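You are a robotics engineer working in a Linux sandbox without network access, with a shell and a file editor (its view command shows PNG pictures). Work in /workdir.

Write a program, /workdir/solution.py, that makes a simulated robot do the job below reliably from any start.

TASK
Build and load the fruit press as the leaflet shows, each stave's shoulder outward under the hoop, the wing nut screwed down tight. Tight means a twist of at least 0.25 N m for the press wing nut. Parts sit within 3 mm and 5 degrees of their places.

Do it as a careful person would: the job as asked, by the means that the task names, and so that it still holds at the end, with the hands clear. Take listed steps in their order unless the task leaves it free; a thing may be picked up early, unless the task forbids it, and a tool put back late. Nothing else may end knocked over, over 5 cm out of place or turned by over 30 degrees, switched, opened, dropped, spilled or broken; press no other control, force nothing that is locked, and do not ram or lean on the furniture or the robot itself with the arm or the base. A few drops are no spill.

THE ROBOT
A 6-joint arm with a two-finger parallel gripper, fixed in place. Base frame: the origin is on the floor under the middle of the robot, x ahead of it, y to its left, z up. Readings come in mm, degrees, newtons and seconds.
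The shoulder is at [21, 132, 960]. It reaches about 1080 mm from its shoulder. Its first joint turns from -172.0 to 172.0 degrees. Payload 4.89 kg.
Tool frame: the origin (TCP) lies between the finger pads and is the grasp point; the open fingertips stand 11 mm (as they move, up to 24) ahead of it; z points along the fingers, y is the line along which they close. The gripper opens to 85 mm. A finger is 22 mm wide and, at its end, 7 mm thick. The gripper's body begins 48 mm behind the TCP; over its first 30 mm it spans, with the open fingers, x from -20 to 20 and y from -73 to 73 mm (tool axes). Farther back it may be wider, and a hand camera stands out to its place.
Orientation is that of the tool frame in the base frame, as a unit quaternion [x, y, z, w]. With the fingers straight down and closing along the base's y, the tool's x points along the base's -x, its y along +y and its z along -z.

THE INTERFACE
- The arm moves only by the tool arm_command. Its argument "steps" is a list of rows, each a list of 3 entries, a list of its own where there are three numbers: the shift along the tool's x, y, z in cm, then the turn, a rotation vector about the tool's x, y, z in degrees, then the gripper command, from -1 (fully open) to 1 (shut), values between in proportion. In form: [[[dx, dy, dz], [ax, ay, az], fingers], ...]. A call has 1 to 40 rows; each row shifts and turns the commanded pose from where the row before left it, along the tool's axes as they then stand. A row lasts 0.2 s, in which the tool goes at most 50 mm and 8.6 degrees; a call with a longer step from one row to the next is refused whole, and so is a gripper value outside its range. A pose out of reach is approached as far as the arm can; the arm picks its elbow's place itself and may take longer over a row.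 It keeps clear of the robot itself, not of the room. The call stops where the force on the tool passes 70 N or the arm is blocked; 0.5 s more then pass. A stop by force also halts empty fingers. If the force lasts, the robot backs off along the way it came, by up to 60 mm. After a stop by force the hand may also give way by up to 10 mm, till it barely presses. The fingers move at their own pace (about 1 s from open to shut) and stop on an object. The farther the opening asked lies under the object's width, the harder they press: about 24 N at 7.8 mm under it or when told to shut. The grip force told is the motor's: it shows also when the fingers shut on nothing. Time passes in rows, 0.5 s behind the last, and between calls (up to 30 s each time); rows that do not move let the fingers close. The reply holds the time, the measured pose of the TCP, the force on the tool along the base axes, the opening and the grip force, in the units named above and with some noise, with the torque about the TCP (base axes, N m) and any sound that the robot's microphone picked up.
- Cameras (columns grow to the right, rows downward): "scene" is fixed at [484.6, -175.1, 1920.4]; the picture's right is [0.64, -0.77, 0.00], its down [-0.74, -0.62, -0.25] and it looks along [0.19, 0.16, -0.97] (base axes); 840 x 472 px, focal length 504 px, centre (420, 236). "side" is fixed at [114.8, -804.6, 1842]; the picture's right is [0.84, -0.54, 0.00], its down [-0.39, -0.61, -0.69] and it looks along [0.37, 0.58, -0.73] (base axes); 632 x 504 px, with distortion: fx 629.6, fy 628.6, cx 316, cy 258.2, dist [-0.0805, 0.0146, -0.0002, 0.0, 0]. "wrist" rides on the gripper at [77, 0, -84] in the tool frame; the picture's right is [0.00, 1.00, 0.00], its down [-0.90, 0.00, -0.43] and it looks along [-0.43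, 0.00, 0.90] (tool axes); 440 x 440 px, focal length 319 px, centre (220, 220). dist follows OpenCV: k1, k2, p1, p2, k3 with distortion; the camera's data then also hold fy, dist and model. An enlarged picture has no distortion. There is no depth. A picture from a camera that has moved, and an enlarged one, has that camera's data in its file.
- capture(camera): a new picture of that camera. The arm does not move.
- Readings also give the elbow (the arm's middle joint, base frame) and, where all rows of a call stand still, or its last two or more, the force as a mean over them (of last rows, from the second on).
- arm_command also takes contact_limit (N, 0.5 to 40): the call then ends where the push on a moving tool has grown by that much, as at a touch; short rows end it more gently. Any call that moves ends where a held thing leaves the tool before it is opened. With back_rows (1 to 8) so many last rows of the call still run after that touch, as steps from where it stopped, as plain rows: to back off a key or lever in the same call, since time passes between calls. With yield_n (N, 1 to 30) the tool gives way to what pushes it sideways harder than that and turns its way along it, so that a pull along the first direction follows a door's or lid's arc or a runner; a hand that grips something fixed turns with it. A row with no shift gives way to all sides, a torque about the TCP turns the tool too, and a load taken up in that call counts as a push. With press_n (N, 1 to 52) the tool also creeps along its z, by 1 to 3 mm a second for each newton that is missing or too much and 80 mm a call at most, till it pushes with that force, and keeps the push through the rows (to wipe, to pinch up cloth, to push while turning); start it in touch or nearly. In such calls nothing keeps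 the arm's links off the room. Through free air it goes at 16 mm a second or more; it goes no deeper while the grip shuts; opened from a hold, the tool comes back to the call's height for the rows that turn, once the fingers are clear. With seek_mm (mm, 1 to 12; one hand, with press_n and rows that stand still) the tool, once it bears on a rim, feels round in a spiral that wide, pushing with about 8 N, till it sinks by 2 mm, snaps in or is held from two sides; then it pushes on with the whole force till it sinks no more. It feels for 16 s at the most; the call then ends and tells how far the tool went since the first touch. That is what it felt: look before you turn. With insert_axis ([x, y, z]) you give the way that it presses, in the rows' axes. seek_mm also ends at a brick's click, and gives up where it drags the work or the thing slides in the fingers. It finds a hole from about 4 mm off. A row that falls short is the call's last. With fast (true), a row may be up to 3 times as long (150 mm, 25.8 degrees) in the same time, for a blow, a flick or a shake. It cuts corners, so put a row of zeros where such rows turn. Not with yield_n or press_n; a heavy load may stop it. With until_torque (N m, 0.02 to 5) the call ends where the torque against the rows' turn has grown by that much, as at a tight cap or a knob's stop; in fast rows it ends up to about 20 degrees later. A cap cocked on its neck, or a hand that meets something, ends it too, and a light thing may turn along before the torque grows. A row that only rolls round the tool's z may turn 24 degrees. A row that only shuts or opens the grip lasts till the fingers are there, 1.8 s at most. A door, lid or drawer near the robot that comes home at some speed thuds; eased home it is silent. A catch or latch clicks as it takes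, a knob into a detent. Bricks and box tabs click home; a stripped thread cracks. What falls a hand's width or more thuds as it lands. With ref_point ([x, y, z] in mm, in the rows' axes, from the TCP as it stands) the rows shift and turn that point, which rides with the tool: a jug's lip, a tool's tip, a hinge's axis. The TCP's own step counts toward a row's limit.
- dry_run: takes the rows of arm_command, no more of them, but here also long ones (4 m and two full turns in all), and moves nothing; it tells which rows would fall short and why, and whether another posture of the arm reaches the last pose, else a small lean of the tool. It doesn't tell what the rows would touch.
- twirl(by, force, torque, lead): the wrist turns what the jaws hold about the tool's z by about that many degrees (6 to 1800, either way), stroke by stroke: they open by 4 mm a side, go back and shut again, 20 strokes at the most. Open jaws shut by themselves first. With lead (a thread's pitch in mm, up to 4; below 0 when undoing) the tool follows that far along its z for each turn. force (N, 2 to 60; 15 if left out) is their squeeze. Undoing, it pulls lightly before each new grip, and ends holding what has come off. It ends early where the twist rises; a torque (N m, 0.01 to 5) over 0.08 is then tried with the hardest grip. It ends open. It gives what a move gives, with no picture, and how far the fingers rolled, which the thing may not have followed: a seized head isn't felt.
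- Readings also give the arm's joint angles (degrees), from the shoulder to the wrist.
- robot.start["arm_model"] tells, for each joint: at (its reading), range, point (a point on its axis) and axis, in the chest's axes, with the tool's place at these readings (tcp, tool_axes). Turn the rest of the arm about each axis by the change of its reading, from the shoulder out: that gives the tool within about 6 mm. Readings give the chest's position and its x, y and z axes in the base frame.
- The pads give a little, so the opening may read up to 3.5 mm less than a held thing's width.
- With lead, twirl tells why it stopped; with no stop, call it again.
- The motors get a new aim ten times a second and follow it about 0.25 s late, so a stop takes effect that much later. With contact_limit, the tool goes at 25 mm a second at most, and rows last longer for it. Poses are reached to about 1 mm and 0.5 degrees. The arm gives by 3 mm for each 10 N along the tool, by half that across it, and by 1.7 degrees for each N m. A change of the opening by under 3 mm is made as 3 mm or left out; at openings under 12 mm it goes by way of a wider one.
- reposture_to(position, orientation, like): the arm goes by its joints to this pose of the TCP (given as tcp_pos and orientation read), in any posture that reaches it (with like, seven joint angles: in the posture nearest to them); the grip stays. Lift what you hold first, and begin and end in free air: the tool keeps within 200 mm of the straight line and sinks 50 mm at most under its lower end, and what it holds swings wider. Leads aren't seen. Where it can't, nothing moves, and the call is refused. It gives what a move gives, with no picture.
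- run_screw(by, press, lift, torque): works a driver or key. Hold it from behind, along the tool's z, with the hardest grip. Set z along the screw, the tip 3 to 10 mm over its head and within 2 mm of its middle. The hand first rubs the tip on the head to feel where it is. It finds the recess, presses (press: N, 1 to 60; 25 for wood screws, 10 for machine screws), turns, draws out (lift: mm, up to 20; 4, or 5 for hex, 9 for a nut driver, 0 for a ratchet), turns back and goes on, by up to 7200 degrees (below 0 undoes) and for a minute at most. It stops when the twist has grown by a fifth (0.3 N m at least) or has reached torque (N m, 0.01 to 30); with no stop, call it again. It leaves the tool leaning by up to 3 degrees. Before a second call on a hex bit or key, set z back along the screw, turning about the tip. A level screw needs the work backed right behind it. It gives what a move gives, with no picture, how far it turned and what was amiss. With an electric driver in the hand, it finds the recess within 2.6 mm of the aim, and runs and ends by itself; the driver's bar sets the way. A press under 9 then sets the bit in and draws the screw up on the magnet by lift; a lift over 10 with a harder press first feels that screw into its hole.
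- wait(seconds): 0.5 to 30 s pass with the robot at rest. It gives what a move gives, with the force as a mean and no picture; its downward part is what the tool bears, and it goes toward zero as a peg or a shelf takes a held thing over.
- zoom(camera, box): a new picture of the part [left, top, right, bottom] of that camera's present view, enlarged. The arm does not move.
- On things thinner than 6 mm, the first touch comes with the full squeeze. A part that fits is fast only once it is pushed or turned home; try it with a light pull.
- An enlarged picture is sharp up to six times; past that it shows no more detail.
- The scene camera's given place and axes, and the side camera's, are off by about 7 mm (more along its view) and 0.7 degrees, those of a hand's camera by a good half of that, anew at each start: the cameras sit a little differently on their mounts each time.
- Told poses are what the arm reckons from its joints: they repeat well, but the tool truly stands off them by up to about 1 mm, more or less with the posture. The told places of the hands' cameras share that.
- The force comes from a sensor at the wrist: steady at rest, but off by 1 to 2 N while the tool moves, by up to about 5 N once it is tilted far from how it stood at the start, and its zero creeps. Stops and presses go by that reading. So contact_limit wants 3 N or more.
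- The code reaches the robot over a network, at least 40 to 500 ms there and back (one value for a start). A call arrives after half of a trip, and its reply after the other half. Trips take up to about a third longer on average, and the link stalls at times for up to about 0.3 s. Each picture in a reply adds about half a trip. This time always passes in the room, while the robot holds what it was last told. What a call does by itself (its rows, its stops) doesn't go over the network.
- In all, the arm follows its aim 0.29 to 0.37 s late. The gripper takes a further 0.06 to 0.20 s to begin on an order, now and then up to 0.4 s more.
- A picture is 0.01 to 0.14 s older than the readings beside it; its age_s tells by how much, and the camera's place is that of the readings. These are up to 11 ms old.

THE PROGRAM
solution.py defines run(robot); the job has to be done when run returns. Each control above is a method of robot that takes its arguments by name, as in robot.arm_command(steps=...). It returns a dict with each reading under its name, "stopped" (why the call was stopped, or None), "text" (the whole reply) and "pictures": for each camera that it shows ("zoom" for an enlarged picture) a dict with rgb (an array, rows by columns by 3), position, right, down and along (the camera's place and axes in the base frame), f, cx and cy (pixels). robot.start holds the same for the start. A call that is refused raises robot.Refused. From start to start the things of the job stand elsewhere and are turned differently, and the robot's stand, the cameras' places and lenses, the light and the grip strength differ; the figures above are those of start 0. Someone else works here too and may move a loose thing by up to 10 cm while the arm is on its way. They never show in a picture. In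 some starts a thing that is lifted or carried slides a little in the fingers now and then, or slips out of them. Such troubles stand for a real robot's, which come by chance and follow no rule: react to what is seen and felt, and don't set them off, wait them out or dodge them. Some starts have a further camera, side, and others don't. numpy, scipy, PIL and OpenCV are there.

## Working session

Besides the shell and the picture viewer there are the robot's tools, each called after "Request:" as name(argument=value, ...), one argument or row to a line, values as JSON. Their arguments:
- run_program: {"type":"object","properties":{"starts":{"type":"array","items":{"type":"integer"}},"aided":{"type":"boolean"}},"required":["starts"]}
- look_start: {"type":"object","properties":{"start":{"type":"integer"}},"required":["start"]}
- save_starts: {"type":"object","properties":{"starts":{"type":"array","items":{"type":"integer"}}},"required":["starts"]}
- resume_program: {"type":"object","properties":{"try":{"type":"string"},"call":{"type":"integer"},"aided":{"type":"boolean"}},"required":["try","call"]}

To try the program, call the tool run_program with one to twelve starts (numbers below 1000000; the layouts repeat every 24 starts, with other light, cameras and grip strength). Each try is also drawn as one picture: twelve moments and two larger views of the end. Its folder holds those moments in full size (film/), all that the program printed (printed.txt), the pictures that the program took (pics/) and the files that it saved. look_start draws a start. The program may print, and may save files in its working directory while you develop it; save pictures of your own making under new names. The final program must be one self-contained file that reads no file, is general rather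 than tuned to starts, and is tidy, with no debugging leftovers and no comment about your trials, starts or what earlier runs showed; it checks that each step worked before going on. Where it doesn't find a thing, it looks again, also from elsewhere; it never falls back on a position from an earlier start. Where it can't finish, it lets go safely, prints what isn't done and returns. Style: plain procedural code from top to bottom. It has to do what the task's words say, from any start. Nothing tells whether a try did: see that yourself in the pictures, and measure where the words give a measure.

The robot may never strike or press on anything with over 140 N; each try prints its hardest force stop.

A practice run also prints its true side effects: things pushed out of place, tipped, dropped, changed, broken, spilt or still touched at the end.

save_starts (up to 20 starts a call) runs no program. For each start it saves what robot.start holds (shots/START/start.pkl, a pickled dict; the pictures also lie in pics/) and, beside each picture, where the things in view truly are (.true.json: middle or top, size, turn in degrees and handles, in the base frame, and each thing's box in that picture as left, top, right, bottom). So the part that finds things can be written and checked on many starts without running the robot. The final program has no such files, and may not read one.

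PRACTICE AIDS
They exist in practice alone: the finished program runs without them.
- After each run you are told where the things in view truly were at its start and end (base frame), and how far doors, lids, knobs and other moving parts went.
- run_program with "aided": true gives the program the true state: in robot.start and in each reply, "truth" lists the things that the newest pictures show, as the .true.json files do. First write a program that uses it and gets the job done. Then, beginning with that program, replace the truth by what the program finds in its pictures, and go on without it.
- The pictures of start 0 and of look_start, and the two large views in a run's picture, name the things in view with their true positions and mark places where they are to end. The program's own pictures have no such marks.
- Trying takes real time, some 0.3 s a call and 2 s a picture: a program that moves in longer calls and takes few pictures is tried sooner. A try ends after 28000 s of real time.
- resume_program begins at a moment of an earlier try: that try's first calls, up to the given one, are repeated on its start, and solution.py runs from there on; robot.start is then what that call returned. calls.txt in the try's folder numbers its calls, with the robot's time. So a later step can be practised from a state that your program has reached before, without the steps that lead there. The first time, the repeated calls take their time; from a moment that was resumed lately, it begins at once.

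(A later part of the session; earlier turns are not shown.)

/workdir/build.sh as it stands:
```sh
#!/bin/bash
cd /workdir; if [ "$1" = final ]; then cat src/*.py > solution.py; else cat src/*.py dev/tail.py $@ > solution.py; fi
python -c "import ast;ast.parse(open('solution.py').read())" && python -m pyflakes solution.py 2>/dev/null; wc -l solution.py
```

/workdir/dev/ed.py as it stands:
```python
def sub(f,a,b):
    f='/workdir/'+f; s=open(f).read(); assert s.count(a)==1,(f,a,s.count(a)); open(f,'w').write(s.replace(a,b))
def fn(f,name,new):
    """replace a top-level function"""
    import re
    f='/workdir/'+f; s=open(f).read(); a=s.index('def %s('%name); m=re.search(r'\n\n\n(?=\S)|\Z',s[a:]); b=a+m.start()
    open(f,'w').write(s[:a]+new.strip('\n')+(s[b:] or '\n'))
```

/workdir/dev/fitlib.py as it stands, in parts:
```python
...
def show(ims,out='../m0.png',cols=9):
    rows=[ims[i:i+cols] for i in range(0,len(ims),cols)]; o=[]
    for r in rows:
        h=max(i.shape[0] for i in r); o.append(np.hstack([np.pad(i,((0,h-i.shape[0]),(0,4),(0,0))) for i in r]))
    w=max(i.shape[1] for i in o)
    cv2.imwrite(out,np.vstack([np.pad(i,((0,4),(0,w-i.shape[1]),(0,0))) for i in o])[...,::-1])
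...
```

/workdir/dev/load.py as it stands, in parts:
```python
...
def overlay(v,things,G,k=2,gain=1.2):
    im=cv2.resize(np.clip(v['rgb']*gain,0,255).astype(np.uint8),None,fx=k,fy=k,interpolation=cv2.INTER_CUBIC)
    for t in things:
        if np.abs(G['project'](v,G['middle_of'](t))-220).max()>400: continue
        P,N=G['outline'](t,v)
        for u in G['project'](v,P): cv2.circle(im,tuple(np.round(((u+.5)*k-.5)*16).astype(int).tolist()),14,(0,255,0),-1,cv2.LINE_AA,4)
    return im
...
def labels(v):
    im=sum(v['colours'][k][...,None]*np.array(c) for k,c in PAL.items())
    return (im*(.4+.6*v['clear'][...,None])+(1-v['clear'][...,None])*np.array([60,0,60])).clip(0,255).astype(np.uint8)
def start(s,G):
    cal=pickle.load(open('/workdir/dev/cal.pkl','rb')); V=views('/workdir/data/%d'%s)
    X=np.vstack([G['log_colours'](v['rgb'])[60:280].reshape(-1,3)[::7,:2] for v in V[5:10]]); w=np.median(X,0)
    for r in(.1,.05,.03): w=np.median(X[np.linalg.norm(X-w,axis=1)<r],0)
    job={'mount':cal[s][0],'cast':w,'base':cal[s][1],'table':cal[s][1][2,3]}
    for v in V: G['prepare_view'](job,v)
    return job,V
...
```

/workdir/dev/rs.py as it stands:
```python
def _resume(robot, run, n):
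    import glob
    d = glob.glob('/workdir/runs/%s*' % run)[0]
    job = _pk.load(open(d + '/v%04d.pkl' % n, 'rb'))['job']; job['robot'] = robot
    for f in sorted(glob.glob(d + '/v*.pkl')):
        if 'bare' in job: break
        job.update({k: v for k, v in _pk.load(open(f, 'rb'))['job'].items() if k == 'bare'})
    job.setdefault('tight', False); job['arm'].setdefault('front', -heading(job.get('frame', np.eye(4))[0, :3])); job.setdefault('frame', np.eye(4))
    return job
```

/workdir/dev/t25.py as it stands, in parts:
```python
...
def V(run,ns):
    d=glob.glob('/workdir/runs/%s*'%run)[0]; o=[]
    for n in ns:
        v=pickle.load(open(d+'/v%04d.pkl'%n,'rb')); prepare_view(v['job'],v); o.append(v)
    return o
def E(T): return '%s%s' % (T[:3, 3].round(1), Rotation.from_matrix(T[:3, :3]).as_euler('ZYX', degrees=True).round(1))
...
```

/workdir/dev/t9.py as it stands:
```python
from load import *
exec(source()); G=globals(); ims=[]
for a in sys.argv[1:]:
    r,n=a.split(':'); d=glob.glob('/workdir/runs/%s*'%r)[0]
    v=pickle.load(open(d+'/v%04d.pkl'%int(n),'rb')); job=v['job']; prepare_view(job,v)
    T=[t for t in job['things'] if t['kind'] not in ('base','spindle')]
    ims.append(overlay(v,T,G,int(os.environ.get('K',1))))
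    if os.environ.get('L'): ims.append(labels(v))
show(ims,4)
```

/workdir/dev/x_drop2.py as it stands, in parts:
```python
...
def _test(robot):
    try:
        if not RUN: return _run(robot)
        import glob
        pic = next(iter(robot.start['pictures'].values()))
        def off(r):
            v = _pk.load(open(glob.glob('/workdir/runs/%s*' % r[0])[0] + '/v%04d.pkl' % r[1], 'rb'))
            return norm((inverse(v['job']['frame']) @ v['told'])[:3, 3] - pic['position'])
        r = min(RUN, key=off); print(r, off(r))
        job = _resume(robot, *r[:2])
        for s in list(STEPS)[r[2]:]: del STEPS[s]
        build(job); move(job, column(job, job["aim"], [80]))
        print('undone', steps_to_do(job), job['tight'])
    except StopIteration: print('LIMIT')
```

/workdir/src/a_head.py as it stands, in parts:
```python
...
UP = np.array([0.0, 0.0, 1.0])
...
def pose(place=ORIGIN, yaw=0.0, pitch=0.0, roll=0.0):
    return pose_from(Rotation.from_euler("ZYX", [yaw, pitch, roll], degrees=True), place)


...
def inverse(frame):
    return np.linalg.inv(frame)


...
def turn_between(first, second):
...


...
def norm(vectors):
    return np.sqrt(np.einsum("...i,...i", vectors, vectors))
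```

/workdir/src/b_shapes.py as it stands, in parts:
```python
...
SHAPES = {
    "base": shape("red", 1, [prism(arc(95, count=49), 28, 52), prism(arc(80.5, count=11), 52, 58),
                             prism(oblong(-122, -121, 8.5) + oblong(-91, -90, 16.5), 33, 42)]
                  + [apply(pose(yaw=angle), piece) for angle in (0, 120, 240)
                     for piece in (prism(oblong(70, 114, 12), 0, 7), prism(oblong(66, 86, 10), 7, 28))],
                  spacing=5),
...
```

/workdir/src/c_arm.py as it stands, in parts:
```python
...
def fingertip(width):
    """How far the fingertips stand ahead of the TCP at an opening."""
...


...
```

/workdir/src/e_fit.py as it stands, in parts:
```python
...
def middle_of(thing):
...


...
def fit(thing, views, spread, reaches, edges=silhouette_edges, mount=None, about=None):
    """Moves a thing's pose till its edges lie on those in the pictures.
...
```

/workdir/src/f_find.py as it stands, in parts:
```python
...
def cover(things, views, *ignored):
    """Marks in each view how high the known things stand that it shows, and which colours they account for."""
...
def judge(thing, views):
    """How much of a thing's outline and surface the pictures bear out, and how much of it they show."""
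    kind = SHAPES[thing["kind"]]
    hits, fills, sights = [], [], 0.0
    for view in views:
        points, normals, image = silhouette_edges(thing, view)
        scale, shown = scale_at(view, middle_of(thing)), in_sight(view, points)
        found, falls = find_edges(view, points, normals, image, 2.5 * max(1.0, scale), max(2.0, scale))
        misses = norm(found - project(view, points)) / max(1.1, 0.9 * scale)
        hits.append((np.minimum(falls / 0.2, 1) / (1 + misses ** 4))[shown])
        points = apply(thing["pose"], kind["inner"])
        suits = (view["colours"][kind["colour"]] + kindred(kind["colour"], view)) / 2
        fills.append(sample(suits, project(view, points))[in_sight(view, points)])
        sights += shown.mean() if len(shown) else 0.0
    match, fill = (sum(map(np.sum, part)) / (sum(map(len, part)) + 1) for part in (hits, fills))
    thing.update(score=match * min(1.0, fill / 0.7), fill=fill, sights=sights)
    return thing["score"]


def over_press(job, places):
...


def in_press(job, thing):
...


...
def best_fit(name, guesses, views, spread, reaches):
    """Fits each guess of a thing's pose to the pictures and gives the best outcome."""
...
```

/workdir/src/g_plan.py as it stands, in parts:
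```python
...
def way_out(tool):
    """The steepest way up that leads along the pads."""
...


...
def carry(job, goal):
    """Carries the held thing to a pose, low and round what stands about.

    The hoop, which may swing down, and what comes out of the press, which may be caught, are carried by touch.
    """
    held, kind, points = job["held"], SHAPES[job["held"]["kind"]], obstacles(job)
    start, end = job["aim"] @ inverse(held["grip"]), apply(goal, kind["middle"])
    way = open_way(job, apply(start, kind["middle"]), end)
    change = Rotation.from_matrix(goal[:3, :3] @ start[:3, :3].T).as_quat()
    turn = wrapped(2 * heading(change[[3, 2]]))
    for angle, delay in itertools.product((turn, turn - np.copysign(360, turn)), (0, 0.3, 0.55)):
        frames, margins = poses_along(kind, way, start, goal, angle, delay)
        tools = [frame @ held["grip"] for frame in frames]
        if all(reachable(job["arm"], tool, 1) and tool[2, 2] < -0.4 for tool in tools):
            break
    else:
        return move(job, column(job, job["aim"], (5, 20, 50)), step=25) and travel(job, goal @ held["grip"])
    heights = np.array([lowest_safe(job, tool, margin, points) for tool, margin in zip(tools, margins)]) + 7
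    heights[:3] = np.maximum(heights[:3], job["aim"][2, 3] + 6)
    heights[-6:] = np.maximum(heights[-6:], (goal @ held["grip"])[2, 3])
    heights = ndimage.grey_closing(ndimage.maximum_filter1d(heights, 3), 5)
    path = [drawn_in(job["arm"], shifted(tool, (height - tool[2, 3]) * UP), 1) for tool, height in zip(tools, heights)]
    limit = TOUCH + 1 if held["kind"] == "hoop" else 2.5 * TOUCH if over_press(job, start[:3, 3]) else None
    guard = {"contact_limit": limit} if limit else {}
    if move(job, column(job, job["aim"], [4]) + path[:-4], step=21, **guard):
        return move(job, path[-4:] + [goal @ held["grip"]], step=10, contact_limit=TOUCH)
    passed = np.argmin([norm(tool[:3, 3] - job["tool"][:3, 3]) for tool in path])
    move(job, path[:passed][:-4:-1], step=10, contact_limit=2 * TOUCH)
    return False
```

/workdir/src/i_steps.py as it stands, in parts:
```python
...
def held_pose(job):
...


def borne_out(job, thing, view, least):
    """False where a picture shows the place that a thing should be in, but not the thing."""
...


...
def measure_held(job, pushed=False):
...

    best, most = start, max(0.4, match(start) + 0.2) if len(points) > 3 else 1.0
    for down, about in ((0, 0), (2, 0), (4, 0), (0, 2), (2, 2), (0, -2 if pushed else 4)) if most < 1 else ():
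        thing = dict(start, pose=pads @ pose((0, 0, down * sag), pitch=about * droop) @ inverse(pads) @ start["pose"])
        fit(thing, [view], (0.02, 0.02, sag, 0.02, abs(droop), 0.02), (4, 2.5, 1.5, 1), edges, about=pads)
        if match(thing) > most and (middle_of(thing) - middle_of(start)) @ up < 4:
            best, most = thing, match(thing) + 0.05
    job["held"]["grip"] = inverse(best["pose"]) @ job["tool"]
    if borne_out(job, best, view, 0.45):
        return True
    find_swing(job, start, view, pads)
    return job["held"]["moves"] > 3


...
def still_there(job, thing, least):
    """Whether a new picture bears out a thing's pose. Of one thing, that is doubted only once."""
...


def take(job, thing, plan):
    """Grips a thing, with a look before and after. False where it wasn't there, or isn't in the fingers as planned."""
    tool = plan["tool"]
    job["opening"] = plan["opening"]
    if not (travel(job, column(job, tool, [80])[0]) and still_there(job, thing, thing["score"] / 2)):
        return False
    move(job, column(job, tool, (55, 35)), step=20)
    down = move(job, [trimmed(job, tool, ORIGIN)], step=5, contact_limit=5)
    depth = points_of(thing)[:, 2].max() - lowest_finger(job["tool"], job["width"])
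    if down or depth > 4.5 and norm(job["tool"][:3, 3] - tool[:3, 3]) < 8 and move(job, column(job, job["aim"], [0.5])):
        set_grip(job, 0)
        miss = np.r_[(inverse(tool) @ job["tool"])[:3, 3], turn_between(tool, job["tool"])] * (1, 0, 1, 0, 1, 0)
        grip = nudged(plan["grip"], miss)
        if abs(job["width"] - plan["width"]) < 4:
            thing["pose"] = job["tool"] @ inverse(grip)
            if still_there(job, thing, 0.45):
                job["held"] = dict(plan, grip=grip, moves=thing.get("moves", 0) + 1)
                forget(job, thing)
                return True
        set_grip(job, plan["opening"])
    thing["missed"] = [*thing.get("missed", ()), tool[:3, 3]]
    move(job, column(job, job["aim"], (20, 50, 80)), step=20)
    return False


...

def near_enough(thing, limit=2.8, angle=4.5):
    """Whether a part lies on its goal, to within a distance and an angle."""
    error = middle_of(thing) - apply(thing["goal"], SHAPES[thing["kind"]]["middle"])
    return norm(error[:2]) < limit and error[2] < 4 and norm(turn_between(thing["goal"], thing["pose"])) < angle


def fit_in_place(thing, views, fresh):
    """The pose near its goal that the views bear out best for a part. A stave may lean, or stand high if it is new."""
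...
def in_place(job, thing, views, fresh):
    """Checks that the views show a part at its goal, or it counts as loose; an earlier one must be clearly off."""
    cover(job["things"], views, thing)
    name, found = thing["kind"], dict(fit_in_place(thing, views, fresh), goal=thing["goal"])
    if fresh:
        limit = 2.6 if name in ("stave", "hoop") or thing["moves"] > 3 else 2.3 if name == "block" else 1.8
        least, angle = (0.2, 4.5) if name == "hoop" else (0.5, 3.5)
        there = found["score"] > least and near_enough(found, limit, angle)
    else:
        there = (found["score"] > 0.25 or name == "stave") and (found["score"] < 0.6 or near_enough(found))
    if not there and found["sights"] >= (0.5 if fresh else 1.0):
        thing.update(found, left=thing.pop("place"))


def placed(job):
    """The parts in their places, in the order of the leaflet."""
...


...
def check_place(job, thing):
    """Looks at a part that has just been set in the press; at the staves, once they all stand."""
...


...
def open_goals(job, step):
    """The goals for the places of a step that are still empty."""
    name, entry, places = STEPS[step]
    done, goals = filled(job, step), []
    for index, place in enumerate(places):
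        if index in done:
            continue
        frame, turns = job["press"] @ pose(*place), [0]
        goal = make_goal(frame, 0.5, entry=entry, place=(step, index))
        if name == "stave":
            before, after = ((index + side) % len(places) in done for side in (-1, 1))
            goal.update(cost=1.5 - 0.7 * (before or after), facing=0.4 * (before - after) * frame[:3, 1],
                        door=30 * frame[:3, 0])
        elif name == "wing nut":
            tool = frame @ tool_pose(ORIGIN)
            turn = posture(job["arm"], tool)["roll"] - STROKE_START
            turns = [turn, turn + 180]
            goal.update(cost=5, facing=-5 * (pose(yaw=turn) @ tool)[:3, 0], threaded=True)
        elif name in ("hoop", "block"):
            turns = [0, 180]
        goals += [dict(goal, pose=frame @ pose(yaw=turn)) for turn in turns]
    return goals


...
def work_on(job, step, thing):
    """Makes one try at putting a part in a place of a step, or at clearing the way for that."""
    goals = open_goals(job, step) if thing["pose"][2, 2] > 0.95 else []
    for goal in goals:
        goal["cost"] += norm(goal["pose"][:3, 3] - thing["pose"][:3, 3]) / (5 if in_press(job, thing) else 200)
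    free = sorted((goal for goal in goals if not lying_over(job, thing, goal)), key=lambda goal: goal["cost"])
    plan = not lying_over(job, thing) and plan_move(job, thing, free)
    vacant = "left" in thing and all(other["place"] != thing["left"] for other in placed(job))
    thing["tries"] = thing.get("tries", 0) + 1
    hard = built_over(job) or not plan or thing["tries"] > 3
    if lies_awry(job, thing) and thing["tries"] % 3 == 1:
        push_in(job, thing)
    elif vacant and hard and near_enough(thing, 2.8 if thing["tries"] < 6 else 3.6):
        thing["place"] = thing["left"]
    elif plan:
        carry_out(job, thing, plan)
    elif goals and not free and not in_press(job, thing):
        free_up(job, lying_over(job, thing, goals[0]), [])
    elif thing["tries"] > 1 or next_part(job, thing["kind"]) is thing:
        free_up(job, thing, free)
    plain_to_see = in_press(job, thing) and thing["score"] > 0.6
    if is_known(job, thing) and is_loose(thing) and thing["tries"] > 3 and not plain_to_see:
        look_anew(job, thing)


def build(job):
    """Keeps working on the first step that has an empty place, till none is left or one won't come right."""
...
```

```bash
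cd /workdir; python - <<'E'
import sys; sys.path.insert(0,'dev')
from ed import *
f='src/i_steps.py'
sub(f,'''        elif name in ("hoop", "block"):
            turns = [0, 180]
''','''        elif name in ("hoop", "block"):
            turns = [0, 180]
            goal.update(door=30 * UP * (name == "hoop"))
''')
f='src/g_plan.py'
sub(f,'''    The hoop, which may swing down, and what comes out of the press, which may be caught, are carried by touch.
''','''    The hoop, which may swing down, goes higher and by touch; so by touch does what comes out of the press.
''')
sub(f,'''    heights[:3] = np.maximum(''','''    heights += 2.5 * margins * (held["kind"] == "hoop")
    heights[:3] = np.maximum(''')
E
python - <<'E'
s=open('/workdir/dev/x_drop2.py').read()
s=s.replace("        build(job); move","        if len(r) > 3: exec(r[3])\n        build(job); move")
open('/workdir/dev/x_drop2.py','w').write(s)
E
cat > dev/cfg.py <<'E'
RUN = [('062_start122', 399, 5, "check_place(job, placed(job)[-1])")]; LIMIT = 300; MOST = 0; PROB = {}; RAD = {}
E
awk 'length>120' src/*.py; ./build.sh dev/x_drop2.py; cd dev; python mock.py 30 | tail -3
```

```text
2246 solution.py
30 [] 67s rows 2582 {'look': 25.0, 'go': 25.0, 'down': 7.8, 'leave': 0.0} [] 
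    pu(118/200 r40 g2) pu(73/87 r41 g2) bo(114/200 r44 g2) bo(76/187 r55 g2) wi*ASIDE*(11/12 r15 g10) st(65/70 r30 g13) st(41/117 r37 g17) st(7/70 r28 g16) st(26/69 r23 g17) st(7/69 r47 g14) st(47/70 r24 g17) st(44/69 r41 g17) st(7/69 r42 g17) st(7/70 r37 g17) st(7/69 r48 g17) ho(165/237 r41 g25) bl(142/200 r38 g2) bl(151/200 r36 g2) bl(69/166 r37 g3) bl(109/200 r47 g3) wi(160/200 r36 g12)
```

Request:
resume_program(
  try="062_start122",
  call=399,
  aided=true,
)

```text
start 122: the program ran to its end; ended at 2175 s after 301 calls; force stops 0; side effects: none; picture: runs/070_start122/film.png
truly, at the start (base frame, mm): oak stave middle [695.0, 253.0, 792.0], turned -61.0 degrees; oak stave middle [646.0, 65.0, 792.0], turned -177.0 degrees; oak stave middle [940.0, 337.0, 792.0], turned -91.0 degrees; oak stave middle [877.0, 52.0, 792.0], turned -171.0 degrees; oak stave middle [805.0, 442.0, 792.0], turned -174.0 degrees; oak stave middle [628.0, 252.0, 792.0], turned -71.0 degrees; oak stave middle [941.0, 289.0, 792.0], turned 137.0 degrees; oak stave middle [906.0, -63.0, 792.0], turned 171.0 degrees; oak stave middle [845.0, 127.0, 792.0], turned 162.0 degrees; oak stave middle [864.0, 420.0, 792.0], turned -105.0 degrees; pulp bundle middle [593.0, 2.0, 771.0], turned -98.0 degrees; half-moon board middle [629.0, 349.0, 747.0], turned -93.0 degrees; pulp bundle middle [665.0, 183.0, 771.0], turned 93.0 degrees; half-moon board middle [649.0, 500.0, 747.0], turned 153.0 degrees; press block middle [774.0, -178.0, 751.0], turned 145.0 degrees; press block middle [580.0, -398.0, 751.0], turned 59.0 degrees
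truly, at the end (base frame, mm): oak stave middle [760.0, -64.0, 834.0], turned -90.0 degrees; oak stave middle [821.0, 20.0, 834.0], turned 18.0 degrees; oak stave middle [699.0, 19.0, 834.0], turned 162.0 degrees; oak stave middle [798.0, 52.0, 834.0], turned 54.0 degrees; oak stave middle [760.0, 64.0, 834.0], turned 90.0 degrees; oak stave middle [722.0, -52.0, 834.0], turned -126.0 degrees; oak stave middle [699.0, -20.0, 834.0], turned -162.0 degrees; oak stave middle [797.0, -52.0, 834.0], turned -54.0 degrees; oak stave middle [821.0, -19.0, 834.0], turned -18.0 degrees; oak stave middle [722.0, 52.0, 835.0], turned 126.0 degrees; pulp bundle middle [761.0, -29.0, 813.0], turned -90.0 degrees; half-moon board middle [762.0, -29.0, 851.0], turned -91.0 degrees; pulp bundle middle [761.0, 29.0, 813.0], turned 90.0 degrees; half-moon board middle [760.0, 29.0, 851.0], turned 91.0 degrees; press block middle [855.0, -190.0, 751.0], turned 45.0 degrees; press block middle [580.0, -398.0, 751.0], turned 59.0 degrees
('062_start122', 399, 5, 'check_place(job, placed(job)[-1])') 0.22360679774994083
LIMIT
```

```bash
cd /workdir; ./lg 070 'TAKE|STEP|CHECK|old False|held ho|make_way|put_aside|fallen|!!|carry F|lower F' 150 | grep -v 'CHECK True stave' | head -70
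```

```text
#4 CHECK True hoop [-0.6 -0.8 -0.3][-0.4 -0.7 -2.4] s0.72 
#14 TAKE True block [774.2 -178.9 739.9][-34.9 0. 0.7] s0.78 grip [25.4 0. 34.8][-180. -15. -180.] w22 o44 c14.8 -> 0 w 22.0
#25 CHECK True block [-0.3 0.1 -0.9][-0.1 -0. -0.4] s0.77 
#25 CHECK False board [-2. 1.9 -0.8][-0.8 -0.3 0.1] s0.81 OLD
#33 make_way 4s block [781.3 -0.6 859.8][-90. 0. 0.1] s0.50 True
#33 make_way 4s block [781.3 -0.6 859.8][-90. 0. 0.1] s0.50 True
#39 TAKE True block [782.2 -0.6 859.8][-89.9 0. -0.1] s0.50 grip [-25.4 0. 34.8][180. 15. 180.] w22 o26 c12.9 -> [855.4 -190.6 741.7][-135. 0. 0.] w 2
#54 make_way 3s board [762.4 -29.7 845.7][-90.5 -0. -0.] s0.79 False
#72 make_way 0s hoop [760.3 -0.6 861.7][-90. 0. 0.1] s0.50 True
#72 make_way 0s hoop [760.3 -0.6 861.7][-90. 0. 0.1] s0.50 True
#72 make_way 4s hoop [760.3 -0.6 861.7][-90. 0. 0.1] s0.50 True
#78 TAKE True hoop [761.1 -2. 861.7][-89.9 0. 0.2] s0.50 grip [-82.1 0. 25.4][-0. 0. 180.] w16 o64 c8.5 -> [615.4 269.4 741.7][0. 0. 0.] w 16.0
#81 held ho [0. 0. 0.][-0. 0. 0.] w 16.0 err 
#94 STEP the boards True
#106 TAKE False hoop [613.6 269.4 742.1][-0.1 -0. -0.] s0.57 grip [87.4 0. 27.6][180. -15. 180.] w16 o64 c5.3 -> 0 w 64.4
#114 TAKE True hoop [614.8 270.5 742.1][-0.2 0. 0.1] s0.59 grip [-87.4 0. 27.6][-0. -15. 180.] w16 o64 c5.4 -> 0 w 16.0
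#117 held ho [0. 0. -0.][-0. 0. -0.] w 16.0 err 
#125 CHECK True hoop [-0.2 -0.4 -0.1][-0.2 -0.3 -2.6] s0.74 
#125 CHECK False stave [-0.1 -0.2 1.2][0.7 -3.1 -0.1] s0.87 OLD
#125 CHECK False stave [-1.5 -0.2 1.1][-0.6 -1.8 -0.1] s0.77 OLD
#125 STEP the hoop True
#142 make_way 0s hoop [760.3 -0.6 861.7][-90. 0. 0.1] s0.50 True
#142 make_way 0s hoop [760.3 -0.6 861.7][-90. 0. 0.1] s0.50 True
#148 TAKE True hoop [760.3 -2. 861.7][-90.2 0. 0.2] s0.50 grip [-82.1 0. 25.4][-0. 0. 180.] w16 o64 c8.5 -> [615.4 269.4 741.7][0. 0. 0.] w 16.0
#151 held ho [0. 0. 0.][0. 0. 0.] w 16.0 err 
#170 TAKE True stave [798.4 51.2 785.1][53.4 -3.8 -0.2] s0.89 grip [-1.8 0. 105.5][-90. 0. 180.] w10 o19 c4.5 -> 1 w 10.0
#184 CHECK False stave [1.3 -0.5 0.6][-0.1 -4.1 -0.2] s0.88 
#199 TAKE True stave [760.7 64. 784.3][90.4 -3.9 -0.1] s0.85 grip [-1.8 0. 105.5][90. 0. 180.] w10 o19 c4.5 -> 2 w 10.0
#212 STEP the staves True
#224 TAKE False hoop [614.2 268.9 742.1][-0.2 0. -0.1] s0.58 grip [87.4 0. 27.6][-180. -15. -180.] w16 o64 c5.3 -> 0 w 63.6
#232 TAKE True hoop [615.2 269.7 742.1][0. -0. -0.1] s0.60 grip [-87.4 -0. 27.6][-0. -15. 180.] w16 o64 c5.4 -> 0 w 16.0
#235 held ho [0. 0. 0.][-0. 0. 0.] w 16.0 err 
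#243 CHECK True hoop [0.6 -0.1 -0.4][-0. 0.4 -2.3] s0.71 
#243 CHECK False board [-2. 2. -1.][-0.9 -0. 0.1] s0.90 OLD
#243 STEP the hoop True
#260 make_way 0s hoop [760.3 -0.6 861.7][-90. 0. 0.1] s0.50 True
#260 make_way 0s hoop [760.3 -0.6 861.7][-90. 0. 0.1] s0.50 True
#260 make_way 4s hoop [760.3 -0.6 861.7][-90. 0. 0.1] s0.50 True
#266 TAKE True hoop [760.4 -2. 861.7][-89.7 0. 0.1] s0.50 grip [-82.1 0. 25.4][-0. 0. 180.] w16 o64 c8.5 -> [615.4 269.4 741.7][0. 0. 0.] w 16.0
#269 held ho [-0. 0. -0.][0. 0. 0.] w 16.0 err 
#282 STEP the boards True
#292 TAKE True hoop [614.1 268.6 742.1][0. -0. 0.] s0.57 grip [87.4 0. 27.6][-180. -15. -180.] w16 o64 c5.3 -> 0 w 16.0
#295 held ho [-0. 0. 0.][0. 0. -0.] w 16.0 err 
```

```bash
cd /workdir; awk '{n=substr($1,2)+0} n>=100 && n<=114 || n>=220 && n<=225' runs/070*/calls.log | cut -c1-190; ./lg 070 '' 150 | awk '{n=substr($1,2)+0} n>=100 && n<=107'; cd dev; python t9.py 070:102 070:220 070:288 070:117 070:81
```

```text
#100 capt {'camera': 'wrist'} tNone pNone FNone TNone wNone/None  
#101 arm_ {'steps': 4} t1518.0 p[700.8, 270.3, 804.4] F[-0.4, -0.7, 0.3] T[0.09, -0.05, -0.05] w64.4/0.0  
#102 arm_ {'steps': 8, 'contact_limit': 5} t1520.6 p[700.5, 270.3, 770.1] F[-0.4, -1.5, 0.1] T[0.2, -0.06, -0.07] w64.4/0.0  
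#103 arm_ {'steps': 2} t1522.8 p[700.7, 270.2, 770.4] F[0.5, -1.7, 0.8] T[0.18, 0.01, -0.05] w16.0/20.1  
#104 capt {'camera': 'wrist'} tNone pNone FNone TNone wNone/None  
#105 arm_ {'steps': 2} t1525.8 p[700.4, 270.2, 769.7] F[0.1, -1.5, 0.2] T[0.19, 0.02, -0.08] w64.4/0.0  
#106 arm_ {'steps': 6} t1528.1 p[700.8, 270.6, 849.7] F[-0.5, -1.1, -0.4] T[0.13, -0.04, -0.08] w64.4/0.1  
#107 arm_ {'steps': 10} t1531.1 p[573.3, 287.1, 936.2] F[0.5, -1.2, 1.0] T[0.16, 0.06, -0.02] w85.2/0.1  
#108 capt {'camera': 'wrist'} tNone pNone FNone TNone wNone/None  
#109 arm_ {'steps': 17} t1536.3 p[602.3, 227.7, 936.9] F[-0.8, -0.3, 0.7] T[0.02, -0.09, -0.01] w85.2/0.1  
#110 capt {'camera': 'wrist'} tNone pNone FNone TNone wNone/None  
#111 arm_ {'steps': 21} t1543.0 p[527.3, 270.4, 849.4] F[-1.2, -0.6, 2.3] T[0.06, -0.1, 0.03] w64.4/0.0  
#112 arm_ {'steps': 5} t1545.1 p[527.0, 270.6, 804.4] F[-1.1, 0.0, 2.4] T[-0.03, -0.08, 0.01] w64.4/0.1  
#113 arm_ {'steps': 8, 'contact_limit': 5} t1547.7 p[526.7, 271.5, 769.5] F[-1.0, -0.6, 1.9] T[0.05, -0.09, 0.02] w64.4/0.0  
#114 arm_ {'steps': 2} t1550.0 p[526.7, 271.4, 769.8] F[-1.4, -0.9, 2.3] T[0.07, -0.27, 0.03] w16.0/19.8  
#220 arm_ {'steps': 8, 'contact_limit': 5} t1881.7 p[701.0, 269.6, 770.2] F[0.0, -0.5, -0.1] T[0.07, 0.01, -0.03] w64.4/0.1  
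#221 arm_ {'steps': 2} t1884.0 p[701.2, 269.6, 770.5] F[0.9, -0.2, 0.5] T[0.03, -0.04, -0.02] w16.0/19.3  
#222 capt {'camera': 'wrist'} tNone pNone FNone TNone wNone/None  
#223 arm_ {'steps': 2} t1886.7 p[700.9, 269.6, 770.3] F[0.0, -1.5, -0.9] T[0.19, 0.03, -0.06] w63.6/0.0  
#224 arm_ {'steps': 7} t1889.2 p[700.8, 269.4, 850.1] F[-0.5, -0.6, 0.1] T[0.08, -0.07, -0.06] w63.6/0.1  
#225 arm_ {'steps': 10} t1892.3 p[573.4, 286.6, 936.9] F[-0.6, -1.6, 1.1] T[0.21, -0.09, -0.03] w85.2/0.0  
#100 borne True ho 0.39 pre
#104 borne False ho 0.45 grip
#106 TAKE False hoop [613.6 269.4 742.1][-0.1 -0. -0.] s0.57 grip [87.4 0. 27.6][180. -15. 180.] w16 o64 c5.3 -> 0 w 64.4Traceback (most recent call last):
  File "/workdir/dev/t9.py", line 5, in <module>
    v=pickle.load(open(d+'/v%04d.pkl'%int(n),'rb')); job=v['job']; prepare_view(job,v)
                  ~~~~^^^^^^^^^^^^^^^^^^^^^^^^^^^^
FileNotFoundError: [Errno 2] No such file or directory: '/workdir/runs/070_start122/v0102.pkl'
```

View /workdir/m0.png

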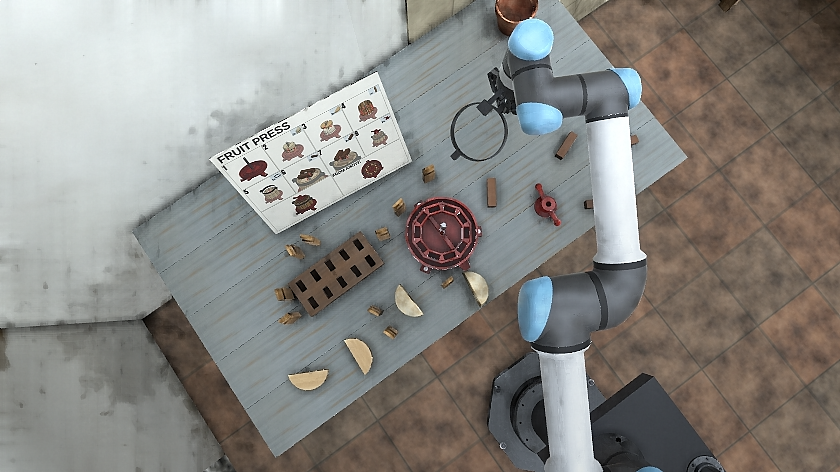

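```bash
cd /workdir; ./lg 070 'borne .* ho' 150 | tr '\n' ';'; cd dev; cat > t50.py <<'E'
exec(open('t25.py').read().split("if __name__")[0])
ims=[]
for a in sys.argv[1:]:
    r,n=a.split(':'); job=_resume(None,r,int(n)); v=V(r,[int(n)])[0]
    t={'kind':'hoop','pose':held_pose(job)} if job['held'] else [t for t in job['things'] if t['kind']=='hoop'][0]
    cover(job['things'],[v],t); f=best_fit('hoop',[t['pose']],[v],(2,2,1,1,1,3),(3,2,1)); print(a,E(inverse(t['pose'])@f['pose']),'%.2f %.2f %.2f'%(f['score'],f['fill'],f['sights']))
    ims+=[cv2.resize(overlay(v,[f],G,1),(400,400)),cv2.resize(labels(v),(400,400))]
show(ims,4)
E
python t50.py 070:104 070:114 070:117 070:235
```

```text
#74 borne True ho 0.32 pre;#78 borne True ho 0.51 grip;#81 borne True ho 0.71 held;#100 borne True ho 0.39 pre;#104 borne False ho 0.45 grip;#117 borne True ho 0.80 held;#144 borne True ho 0.26 pre;#148 borne True ho 0.51 grip;#151 borne True ho 0.65 held;#218 borne True ho 0.35 pre;#222 borne False ho 0.39 grip;#235 borne True ho 0.80 held;#262 borne True ho 0.44 pre;#266 borne True ho 0.49 grip;#269 borne True ho 0.70 held;#288 borne True ho 0.36 pre;#292 borne True ho 0.46 grip;#295 borne True ho 0.59 held;070:104 [ 0.3  0.3 -2. ][-1.1 -0.4 -0.6] 0.45 0.95 0.34Traceback (most recent call last):
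  File "/workdir/dev/t50.py", line 4, in <module>
    r,n=a.split(':'); job=_resume(None,r,int(n)); v=V(r,[int(n)])[0]
                          ~~~~~~~^^^^^^^^^^^^^^^
  File "<string>", line 4, in _resume
FileNotFoundError: [Errno 2] No such file or directory: '/workdir/runs/070_start122/v0114.pkl'
```

View /workdir/m0.png

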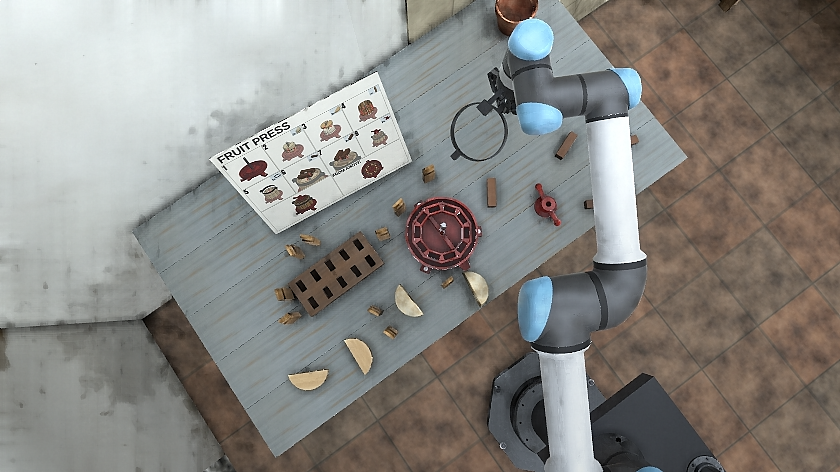

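```bash
cd /workdir/dev; python t50.py 070:104 070:222 070:117 070:295
```

```text
070:104 [ 0.3  0.3 -2. ][-1.1 -0.4 -0.6] 0.45 0.95 0.34
070:222 [ 0.1  0.2 -1.7][-0.1 -0.1 -0.1] 0.39 0.94 0.34
070:117 [-0.1 -0.3 -0.9][0.2 0.8 0.1] 0.80 0.59 0.29
070:295 [-0.8  0.1 -1.6][ 0.  -1.3 -0. ] 0.59 0.43 0.30
```

View /workdir/m0.png

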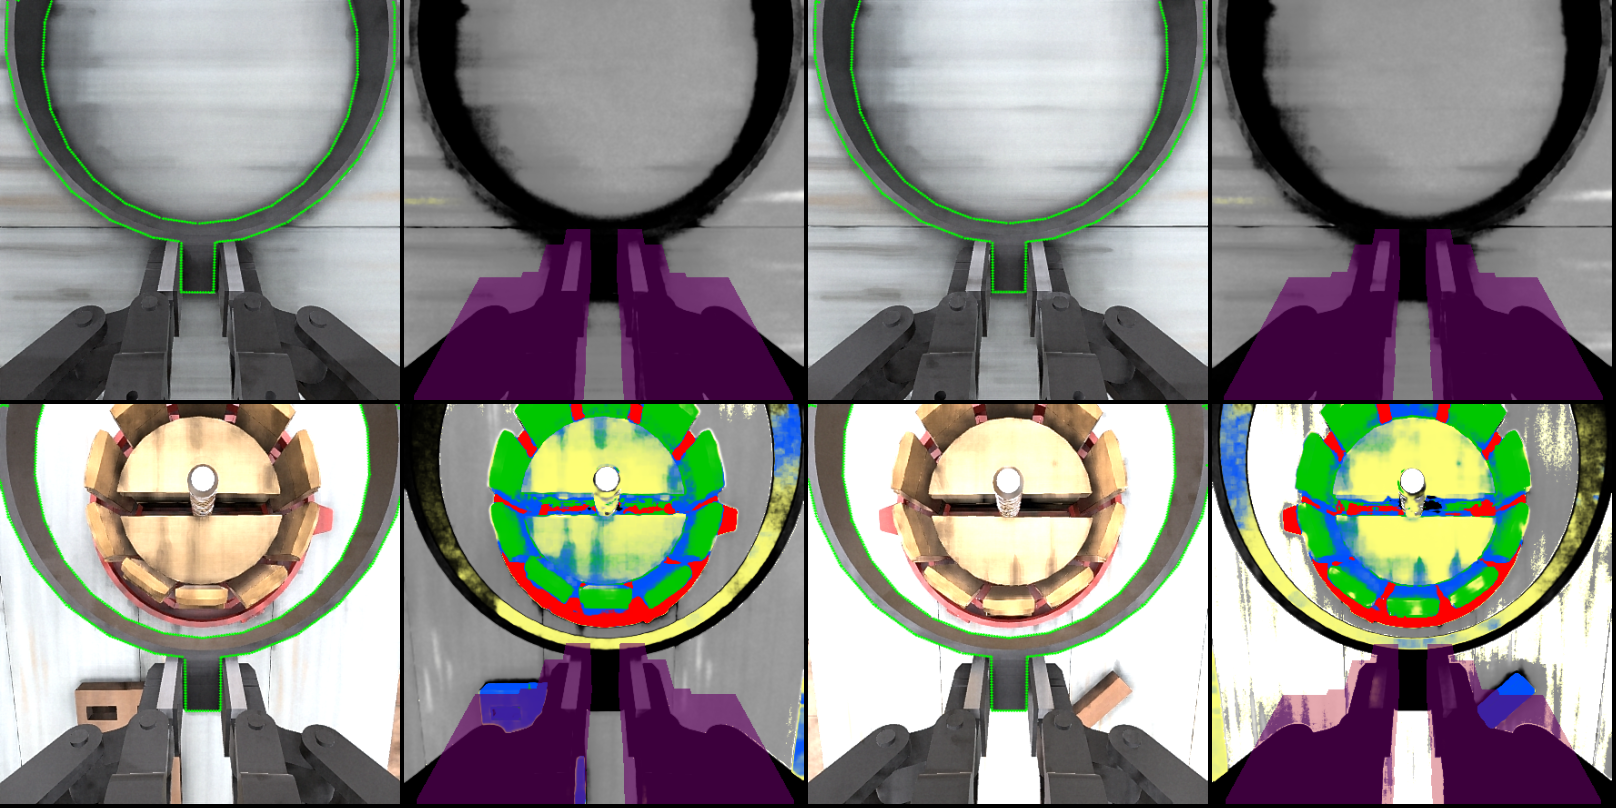

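```bash
cd /workdir/dev; cat > t48.py <<'E'
exec(open('t25.py').read().split("if __name__")[0])
import re
o=[]
for d in sorted(glob.glob('/workdir/runs/0[4-7]*')):
    if d[14:]<'048': continue
    try: L=open(d+'/log.txt').read()
    except: continue
    for n in re.findall(r'#(\d+) t\d+ +held ho',L):
        n=int(n); r=d[14:]
        try: job=_resume(None,r,n)
        except: continue
        v=V(r,[n])[0]
        g0=job['held']['grip'].copy(); start={'kind':'hoop','pose':held_pose(job)}
        cover(job['things'],[v],start)
        f=best_fit('hoop',[start['pose']],[v],(2,2,1,1,1,3),(3,2,1))
        pads, up = job["tool"] @ pose((0, 0, fingertip(job["width"]) - 8)), way_out(job["tool"])
        pads[:3, 0], pads[:3, 2] = np.cross(up, pads[:3, 1]), -up
        sw=[dict(start, pose=pads @ pose(pitch=angle) @ inverse(pads) @ start["pose"]) for angle in range(-84, 85, 7)]
        for t in sw: fit(t, [v], (1, 0.02, 4, 4, 4, 4), (16, 11, 8, 5, 3, 2), about=pads); judge(t,[v]); t['m']=t['score']/min(1,t['fill']/0.7+1e-9)
        b=max(sw,key=lambda t:t['m']*min(t['sights'],0.3))
        o.append((round(norm(turn_between(start['pose'],b['pose']))),'m%d f%d>m%d f%d'%(100*f['score']/min(1,f['fill']/0.7+1e-9),100*f['fill'],100*b['m'],100*b['fill'])))
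print(' | '.join('%d: %s'%x for x in sorted(o)))
E
python t48.py
```

```text
0: m85 f39>m85 f39 | 0: m87 f48>m88 f48 | 0: m93 f53>m94 f52 | 1: m70 f89>m70 f88 | 1: m71 f87>m71 f87 | 1: m75 f92>m77 f92 | 1: m86 f34>m87 f35 | 1: m88 f48>m88 f50 | 1: m90 f36>m91 f36 | 1: m92 f49>m92 f53 | 1: m92 f62>m93 f61 | 1: m93 f41>m93 f41 | 1: m93 f50>m94 f50 | 1: m93 f53>m92 f53 | 1: m93 f55>m93 f55 | 1: m93 f56>m94 f56 | 1: m93 f62>m93 f62 | 1: m93 f62>m94 f60 | 1: m93 f65>m94 f64 | 1: m94 f49>m93 f51 | 1: m94 f66>m94 f68 | 1: m94 f68>m94 f69 | 1: m95 f43>m96 f44 | 1: m95 f58>m96 f56 | 1: m95 f58>m96 f58 | 1: m95 f61>m95 f64 | 1: m95 f64>m95 f63 | 1: m95 f71>m95 f69 | 1: m97 f68>m97 f69 | 2: m44 f79>m48 f82 | 2: m60 f96>m55 f97 | 2: m65 f87>m66 f87 | 2: m89 f96>m90 f96 | 2: m90 f42>m90 f42 | 2: m93 f61>m94 f59 | 3: m27 f67>m36 f75 | 3: m75 f92>m75 f91 | 3: m87 f91>m87 f91 | 3: m94 f53>m94 f56 | 4: m84 f87>m85 f88 | 6: m25 f57>m39 f79 | 7: m56 f92>m53 f93 | 8: m31 f20>m31 f40 | 8: m49 f74>m42 f75 | 8: m79 f94>m70 f94 | 8: m83 f94>m86 f94 | 8: m85 f83>m85 f85 | 10: m39 f43>m48 f77 | 13: m13 f27>m48 f45 | 13: m56 f42>m87 f40 | 14: m34 f49>m94 f38 | 15: m25 f30>m57 f58 | 15: m26 f37>m70 f65 | 16: m59 f45>m88 f44 | 17: m47 f40>m71 f84 | 20: m2 f25>m47 f39 | 21: m44 f37>m79 f46 | 23: m49 f38>m47 f50 | 27: m27 f50>m89 f61 | 29: m18 f44>m45 f57 | 29: m28 f38>m89 f92 | 30: m18 f41>m46 f50 | 30: m20 f41>m45 f45 | 30: m26 f48>m48 f49 | 30: m27 f39>m47 f58 | 30: m27 f53>m47 f54 | 30: m40 f41>m56 f38 | 32: m30 f44>m88 f72 | 32: m4 f25>m62 f63 | 37: m16 f32>m22 f19 | 42: m74 f88>m19 f53 | 55: m28 f48>m90 f96 | 58: m25 f45>m84 f96 | 60: m29 f42>m83 f95 | 68: m91 f85>m25 f23 | 68: m91 f87>m22 f23 | 70: m95 f88>m24 f29 | 73: m35 f48>m81 f93 | 75: m37 f36>m83 f96 | 83: m34 f62>m81 f95 | 87: m32 f42>m79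 f97 | 91: m21 f54>m75 f97
```

```bash
cd /workdir; python - <<'E'
import sys; sys.path.insert(0,'dev')
from ed import *
f='src/f_find.py'
sub(f,'''    """How much of a thing's outline and surface the pictures bear out, and how much of it they show."""
    kind = SHAPES[thing["kind"]]
''','''    """How much of a thing's outline and surface the pictures bear out, and how much of it they show.

    Less is asked of the hoop's surface, which mirrors the wood.
    """
    kind, enough = SHAPES[thing["kind"]], 0.4 if thing["kind"] == "hoop" else 0.7
''')
sub(f,"min(1.0, fill / 0.7)","min(1.0, fill / enough)")
f='src/i_steps.py'
sub(f,"if borne_out(job, best, view, 0.45):",'if borne_out(job, best, view, 0.62 if start["kind"] == "hoop" and over_press(job, middle_of(start)) else 0.45):')
sub(f,"still_there(job, thing, 0.45)",'still_there(job, thing, min(0.45, 0.6 * thing["score"]))')
sub(f,'''        there = found["score"] > least and near_enough(found, limit, angle)
''','''        there = found["score"] > least and near_enough(found, limit + slack, angle)
''')
sub(f,'''(found["score"] < 0.6 or near_enough(found))''','''(found["score"] < 0.6 or near_enough(found, 2.8 + slack))''')
sub(f,'''    name, found = thing["kind"], dict(fit_in_place(thing, views, fresh), goal=thing["goal"])
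''','''    name, slack = thing["kind"], thing.get("slack", 0)
    found = dict(fit_in_place(thing, views, fresh), goal=thing["goal"])
''')
sub(f,'''        thing["place"] = thing["left"]
''','''        thing.update(place=thing["left"], slack=1.0)
''')
sub(f,"def near_enough(thing, limit=2.8, angle=4.5):","def near_enough(thing, limit, angle=4.5):")
E
awk 'length>120' src/*.py; grep -n "near_enough" src/*.py | cut -c1-150; cat dev/r1.py | head -30
```

```text
src/i_steps.py:288:def near_enough(thing, limit, angle=4.5):
src/i_steps.py:316:        there = found["score"] > least and near_enough(found, limit + slack, angle)
src/i_steps.py:318:        there = (found["score"] > 0.25 or name == "stave") and (found["score"] < 0.6 or near_enough(found, 2.8 + slack))
src/i_steps.py:549:    elif vacant and hard and near_enough(thing, 2.8 if thing["tries"] < 6 else 3.6):
# regression: first surveys.  r1.py SRC RUN...
import os; os.environ['OMP_NUM_THREADS']='1'; os.environ['OPENBLAS_NUM_THREADS']='1'
from load import *
cv2.setNumThreads(1)
exec(''.join(open(f).read() for f in sorted(glob.glob(sys.argv[1]+'/*.py'))))
for d in sorted(sum((glob.glob('/workdir/runs/%s*'%a) for a in sys.argv[2:]),[])):
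    ns=[n for n in range(25,48) if os.path.exists(d+'/v%04d.pkl'%n)]
    job=pickle.load(open(d+'/v%04d.pkl'%ns[-1],'rb'))['job']
    if 'edges' in job or len(ns)!=12: continue
    V=[prepare_view(job,pickle.load(open(d+'/v%04d.pkl'%n,'rb'))) for n in ns]; t0=time.process_time()
    middle=np.r_[job['press'][:2,3],job['table']]; low,high=middle+(-330,-750,0),middle+(460,800,190)
    map_table(job,V,low,high); look_again(job,V,low+2*UP,high,8)
    c=Counter(t['kind'] for t in job['things'])
    print(d[-11:],'%.0fs'%(time.process_time()-t0),{k:c[k]-SHAPES[k]['count'] for k in SHAPES if c[k]!=SHAPES[k]['count']},' '.join('%s%d'%(k[:2],100*min(t['score'] for t in job['things'] if t['kind']==k)) for k in c if k not in('base','spindle')),'tumbled',[t['kind'] for t in job['things'] if not stands(t)],flush=True)
```

```bash
cd /workdir; python - <<'E'
import sys; sys.path.insert(0,'dev')
from ed import *
f='src/i_steps.py'
sub(f,'''    if borne_out(job, best, view, 0.62 if start["kind"] == "hoop" and over_press(job, middle_of(start)) else 0.45):
''','''    if borne_out(job, best, view, 0.62 if best["kind"] == "hoop" and in_press(job, best) else 0.45):
''')
sub(f,'''        there = (found["score"] > 0.25 or name == "stave") and (found["score"] < 0.6 or near_enough(found, 2.8 + slack))
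''','''        there = near_enough(found, 2.8 + slack) if found["score"] > 0.6 else found["score"] > 0.25 or name == "stave"
''')
E
awk 'length>120' src/*.py; cd dev; (python r1.py /workdir/src 061_start10 > /tmp/r1a.txt 2>&1 &) ; python mock.py 30 | tail -2 | cut -c1-100; python r1.py /workdir/src 061_start9 062_start12; sleep 20; cat /tmp/r1a.txt
```

```text
30 [] 72s rows 2582 {'look': 25.0, 'go': 25.0, 'down': 7.8, 'leave': 0.0} [] 
    pu(118/200 r40 g2) pu(73/87 r41 g2) bo(114/200 r44 g2) bo(76/187 r55 g2) wi*ASIDE*(11/12 r15 g10
061_start96 17s {} le60 ra81 bo93 pu94 st76 bl84 wi90 ho65 tumbled []
061_start97 17s {} le65 ra80 pu91 bo90 st81 bl85 wi90 ho61 tumbled []
061_start98 16s {} le43 ra81 bo89 pu87 st84 bl81 wi90 ho64 tumbled []
061_start99 16s {} le54 ra79 bo82 pu90 st85 bl82 wi90 ho67 tumbled []
62_start120 15s {} le46 ra85 bo93 pu94 st87 bl86 wi92 ho61 tumbled []
62_start121 15s {} le57 ra82 bo81 pu89 st79 bl81 wi89 ho60 tumbled []
62_start122 16s {} le37 ra86 bo91 pu85 st86 bl88 wi89 ho63 tumbled []
62_start123 17s {} le58 ra75 bo80 pu87 st82 bl85 wi89 ho65 tumbled []
62_start124 16s {} le77 ra76 pu91 bo90 st87 bl88 wi90 ho63 tumbled []
62_start125 15s {} le80 ra76 bo95 pu91 st82 bl85 wi94 ho65 tumbled []
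61_start100 16s {} le56 ra82 bo81 pu88 st75 bl76 wi91 ho58 tumbled []
61_start101 14s {} le83 ra81 pu92 bo91 st62 bl80 wi92 ho61 tumbled []
61_start102 16s {} le56 ra82 bo93 pu90 st69 bl87 wi89 ho60 tumbled []
61_start103 18s {} le78 ra82 bo85 pu93 st83 bl79 wi88 ho55 tumbled []
61_start104 16s {} le62 ra82 pu90 bo91 st82 bl84 wi86 ho63 tumbled []
61_start105 17s {} le74 ra80 pu87 bo92 st87 bl85 wi88 ho62 tumbled []
61_start106 17s {} le59 ra77 bo94 pu88 st83 bl79 wi85 ho60 tumbled []
61_start107 16s {} le54 ra80 bo86 pu88 st78 bl83 wi90 ho53 tumbled []
```

```bash
cd /workdir; ./build.sh
```

```text
2211 solution.py
```

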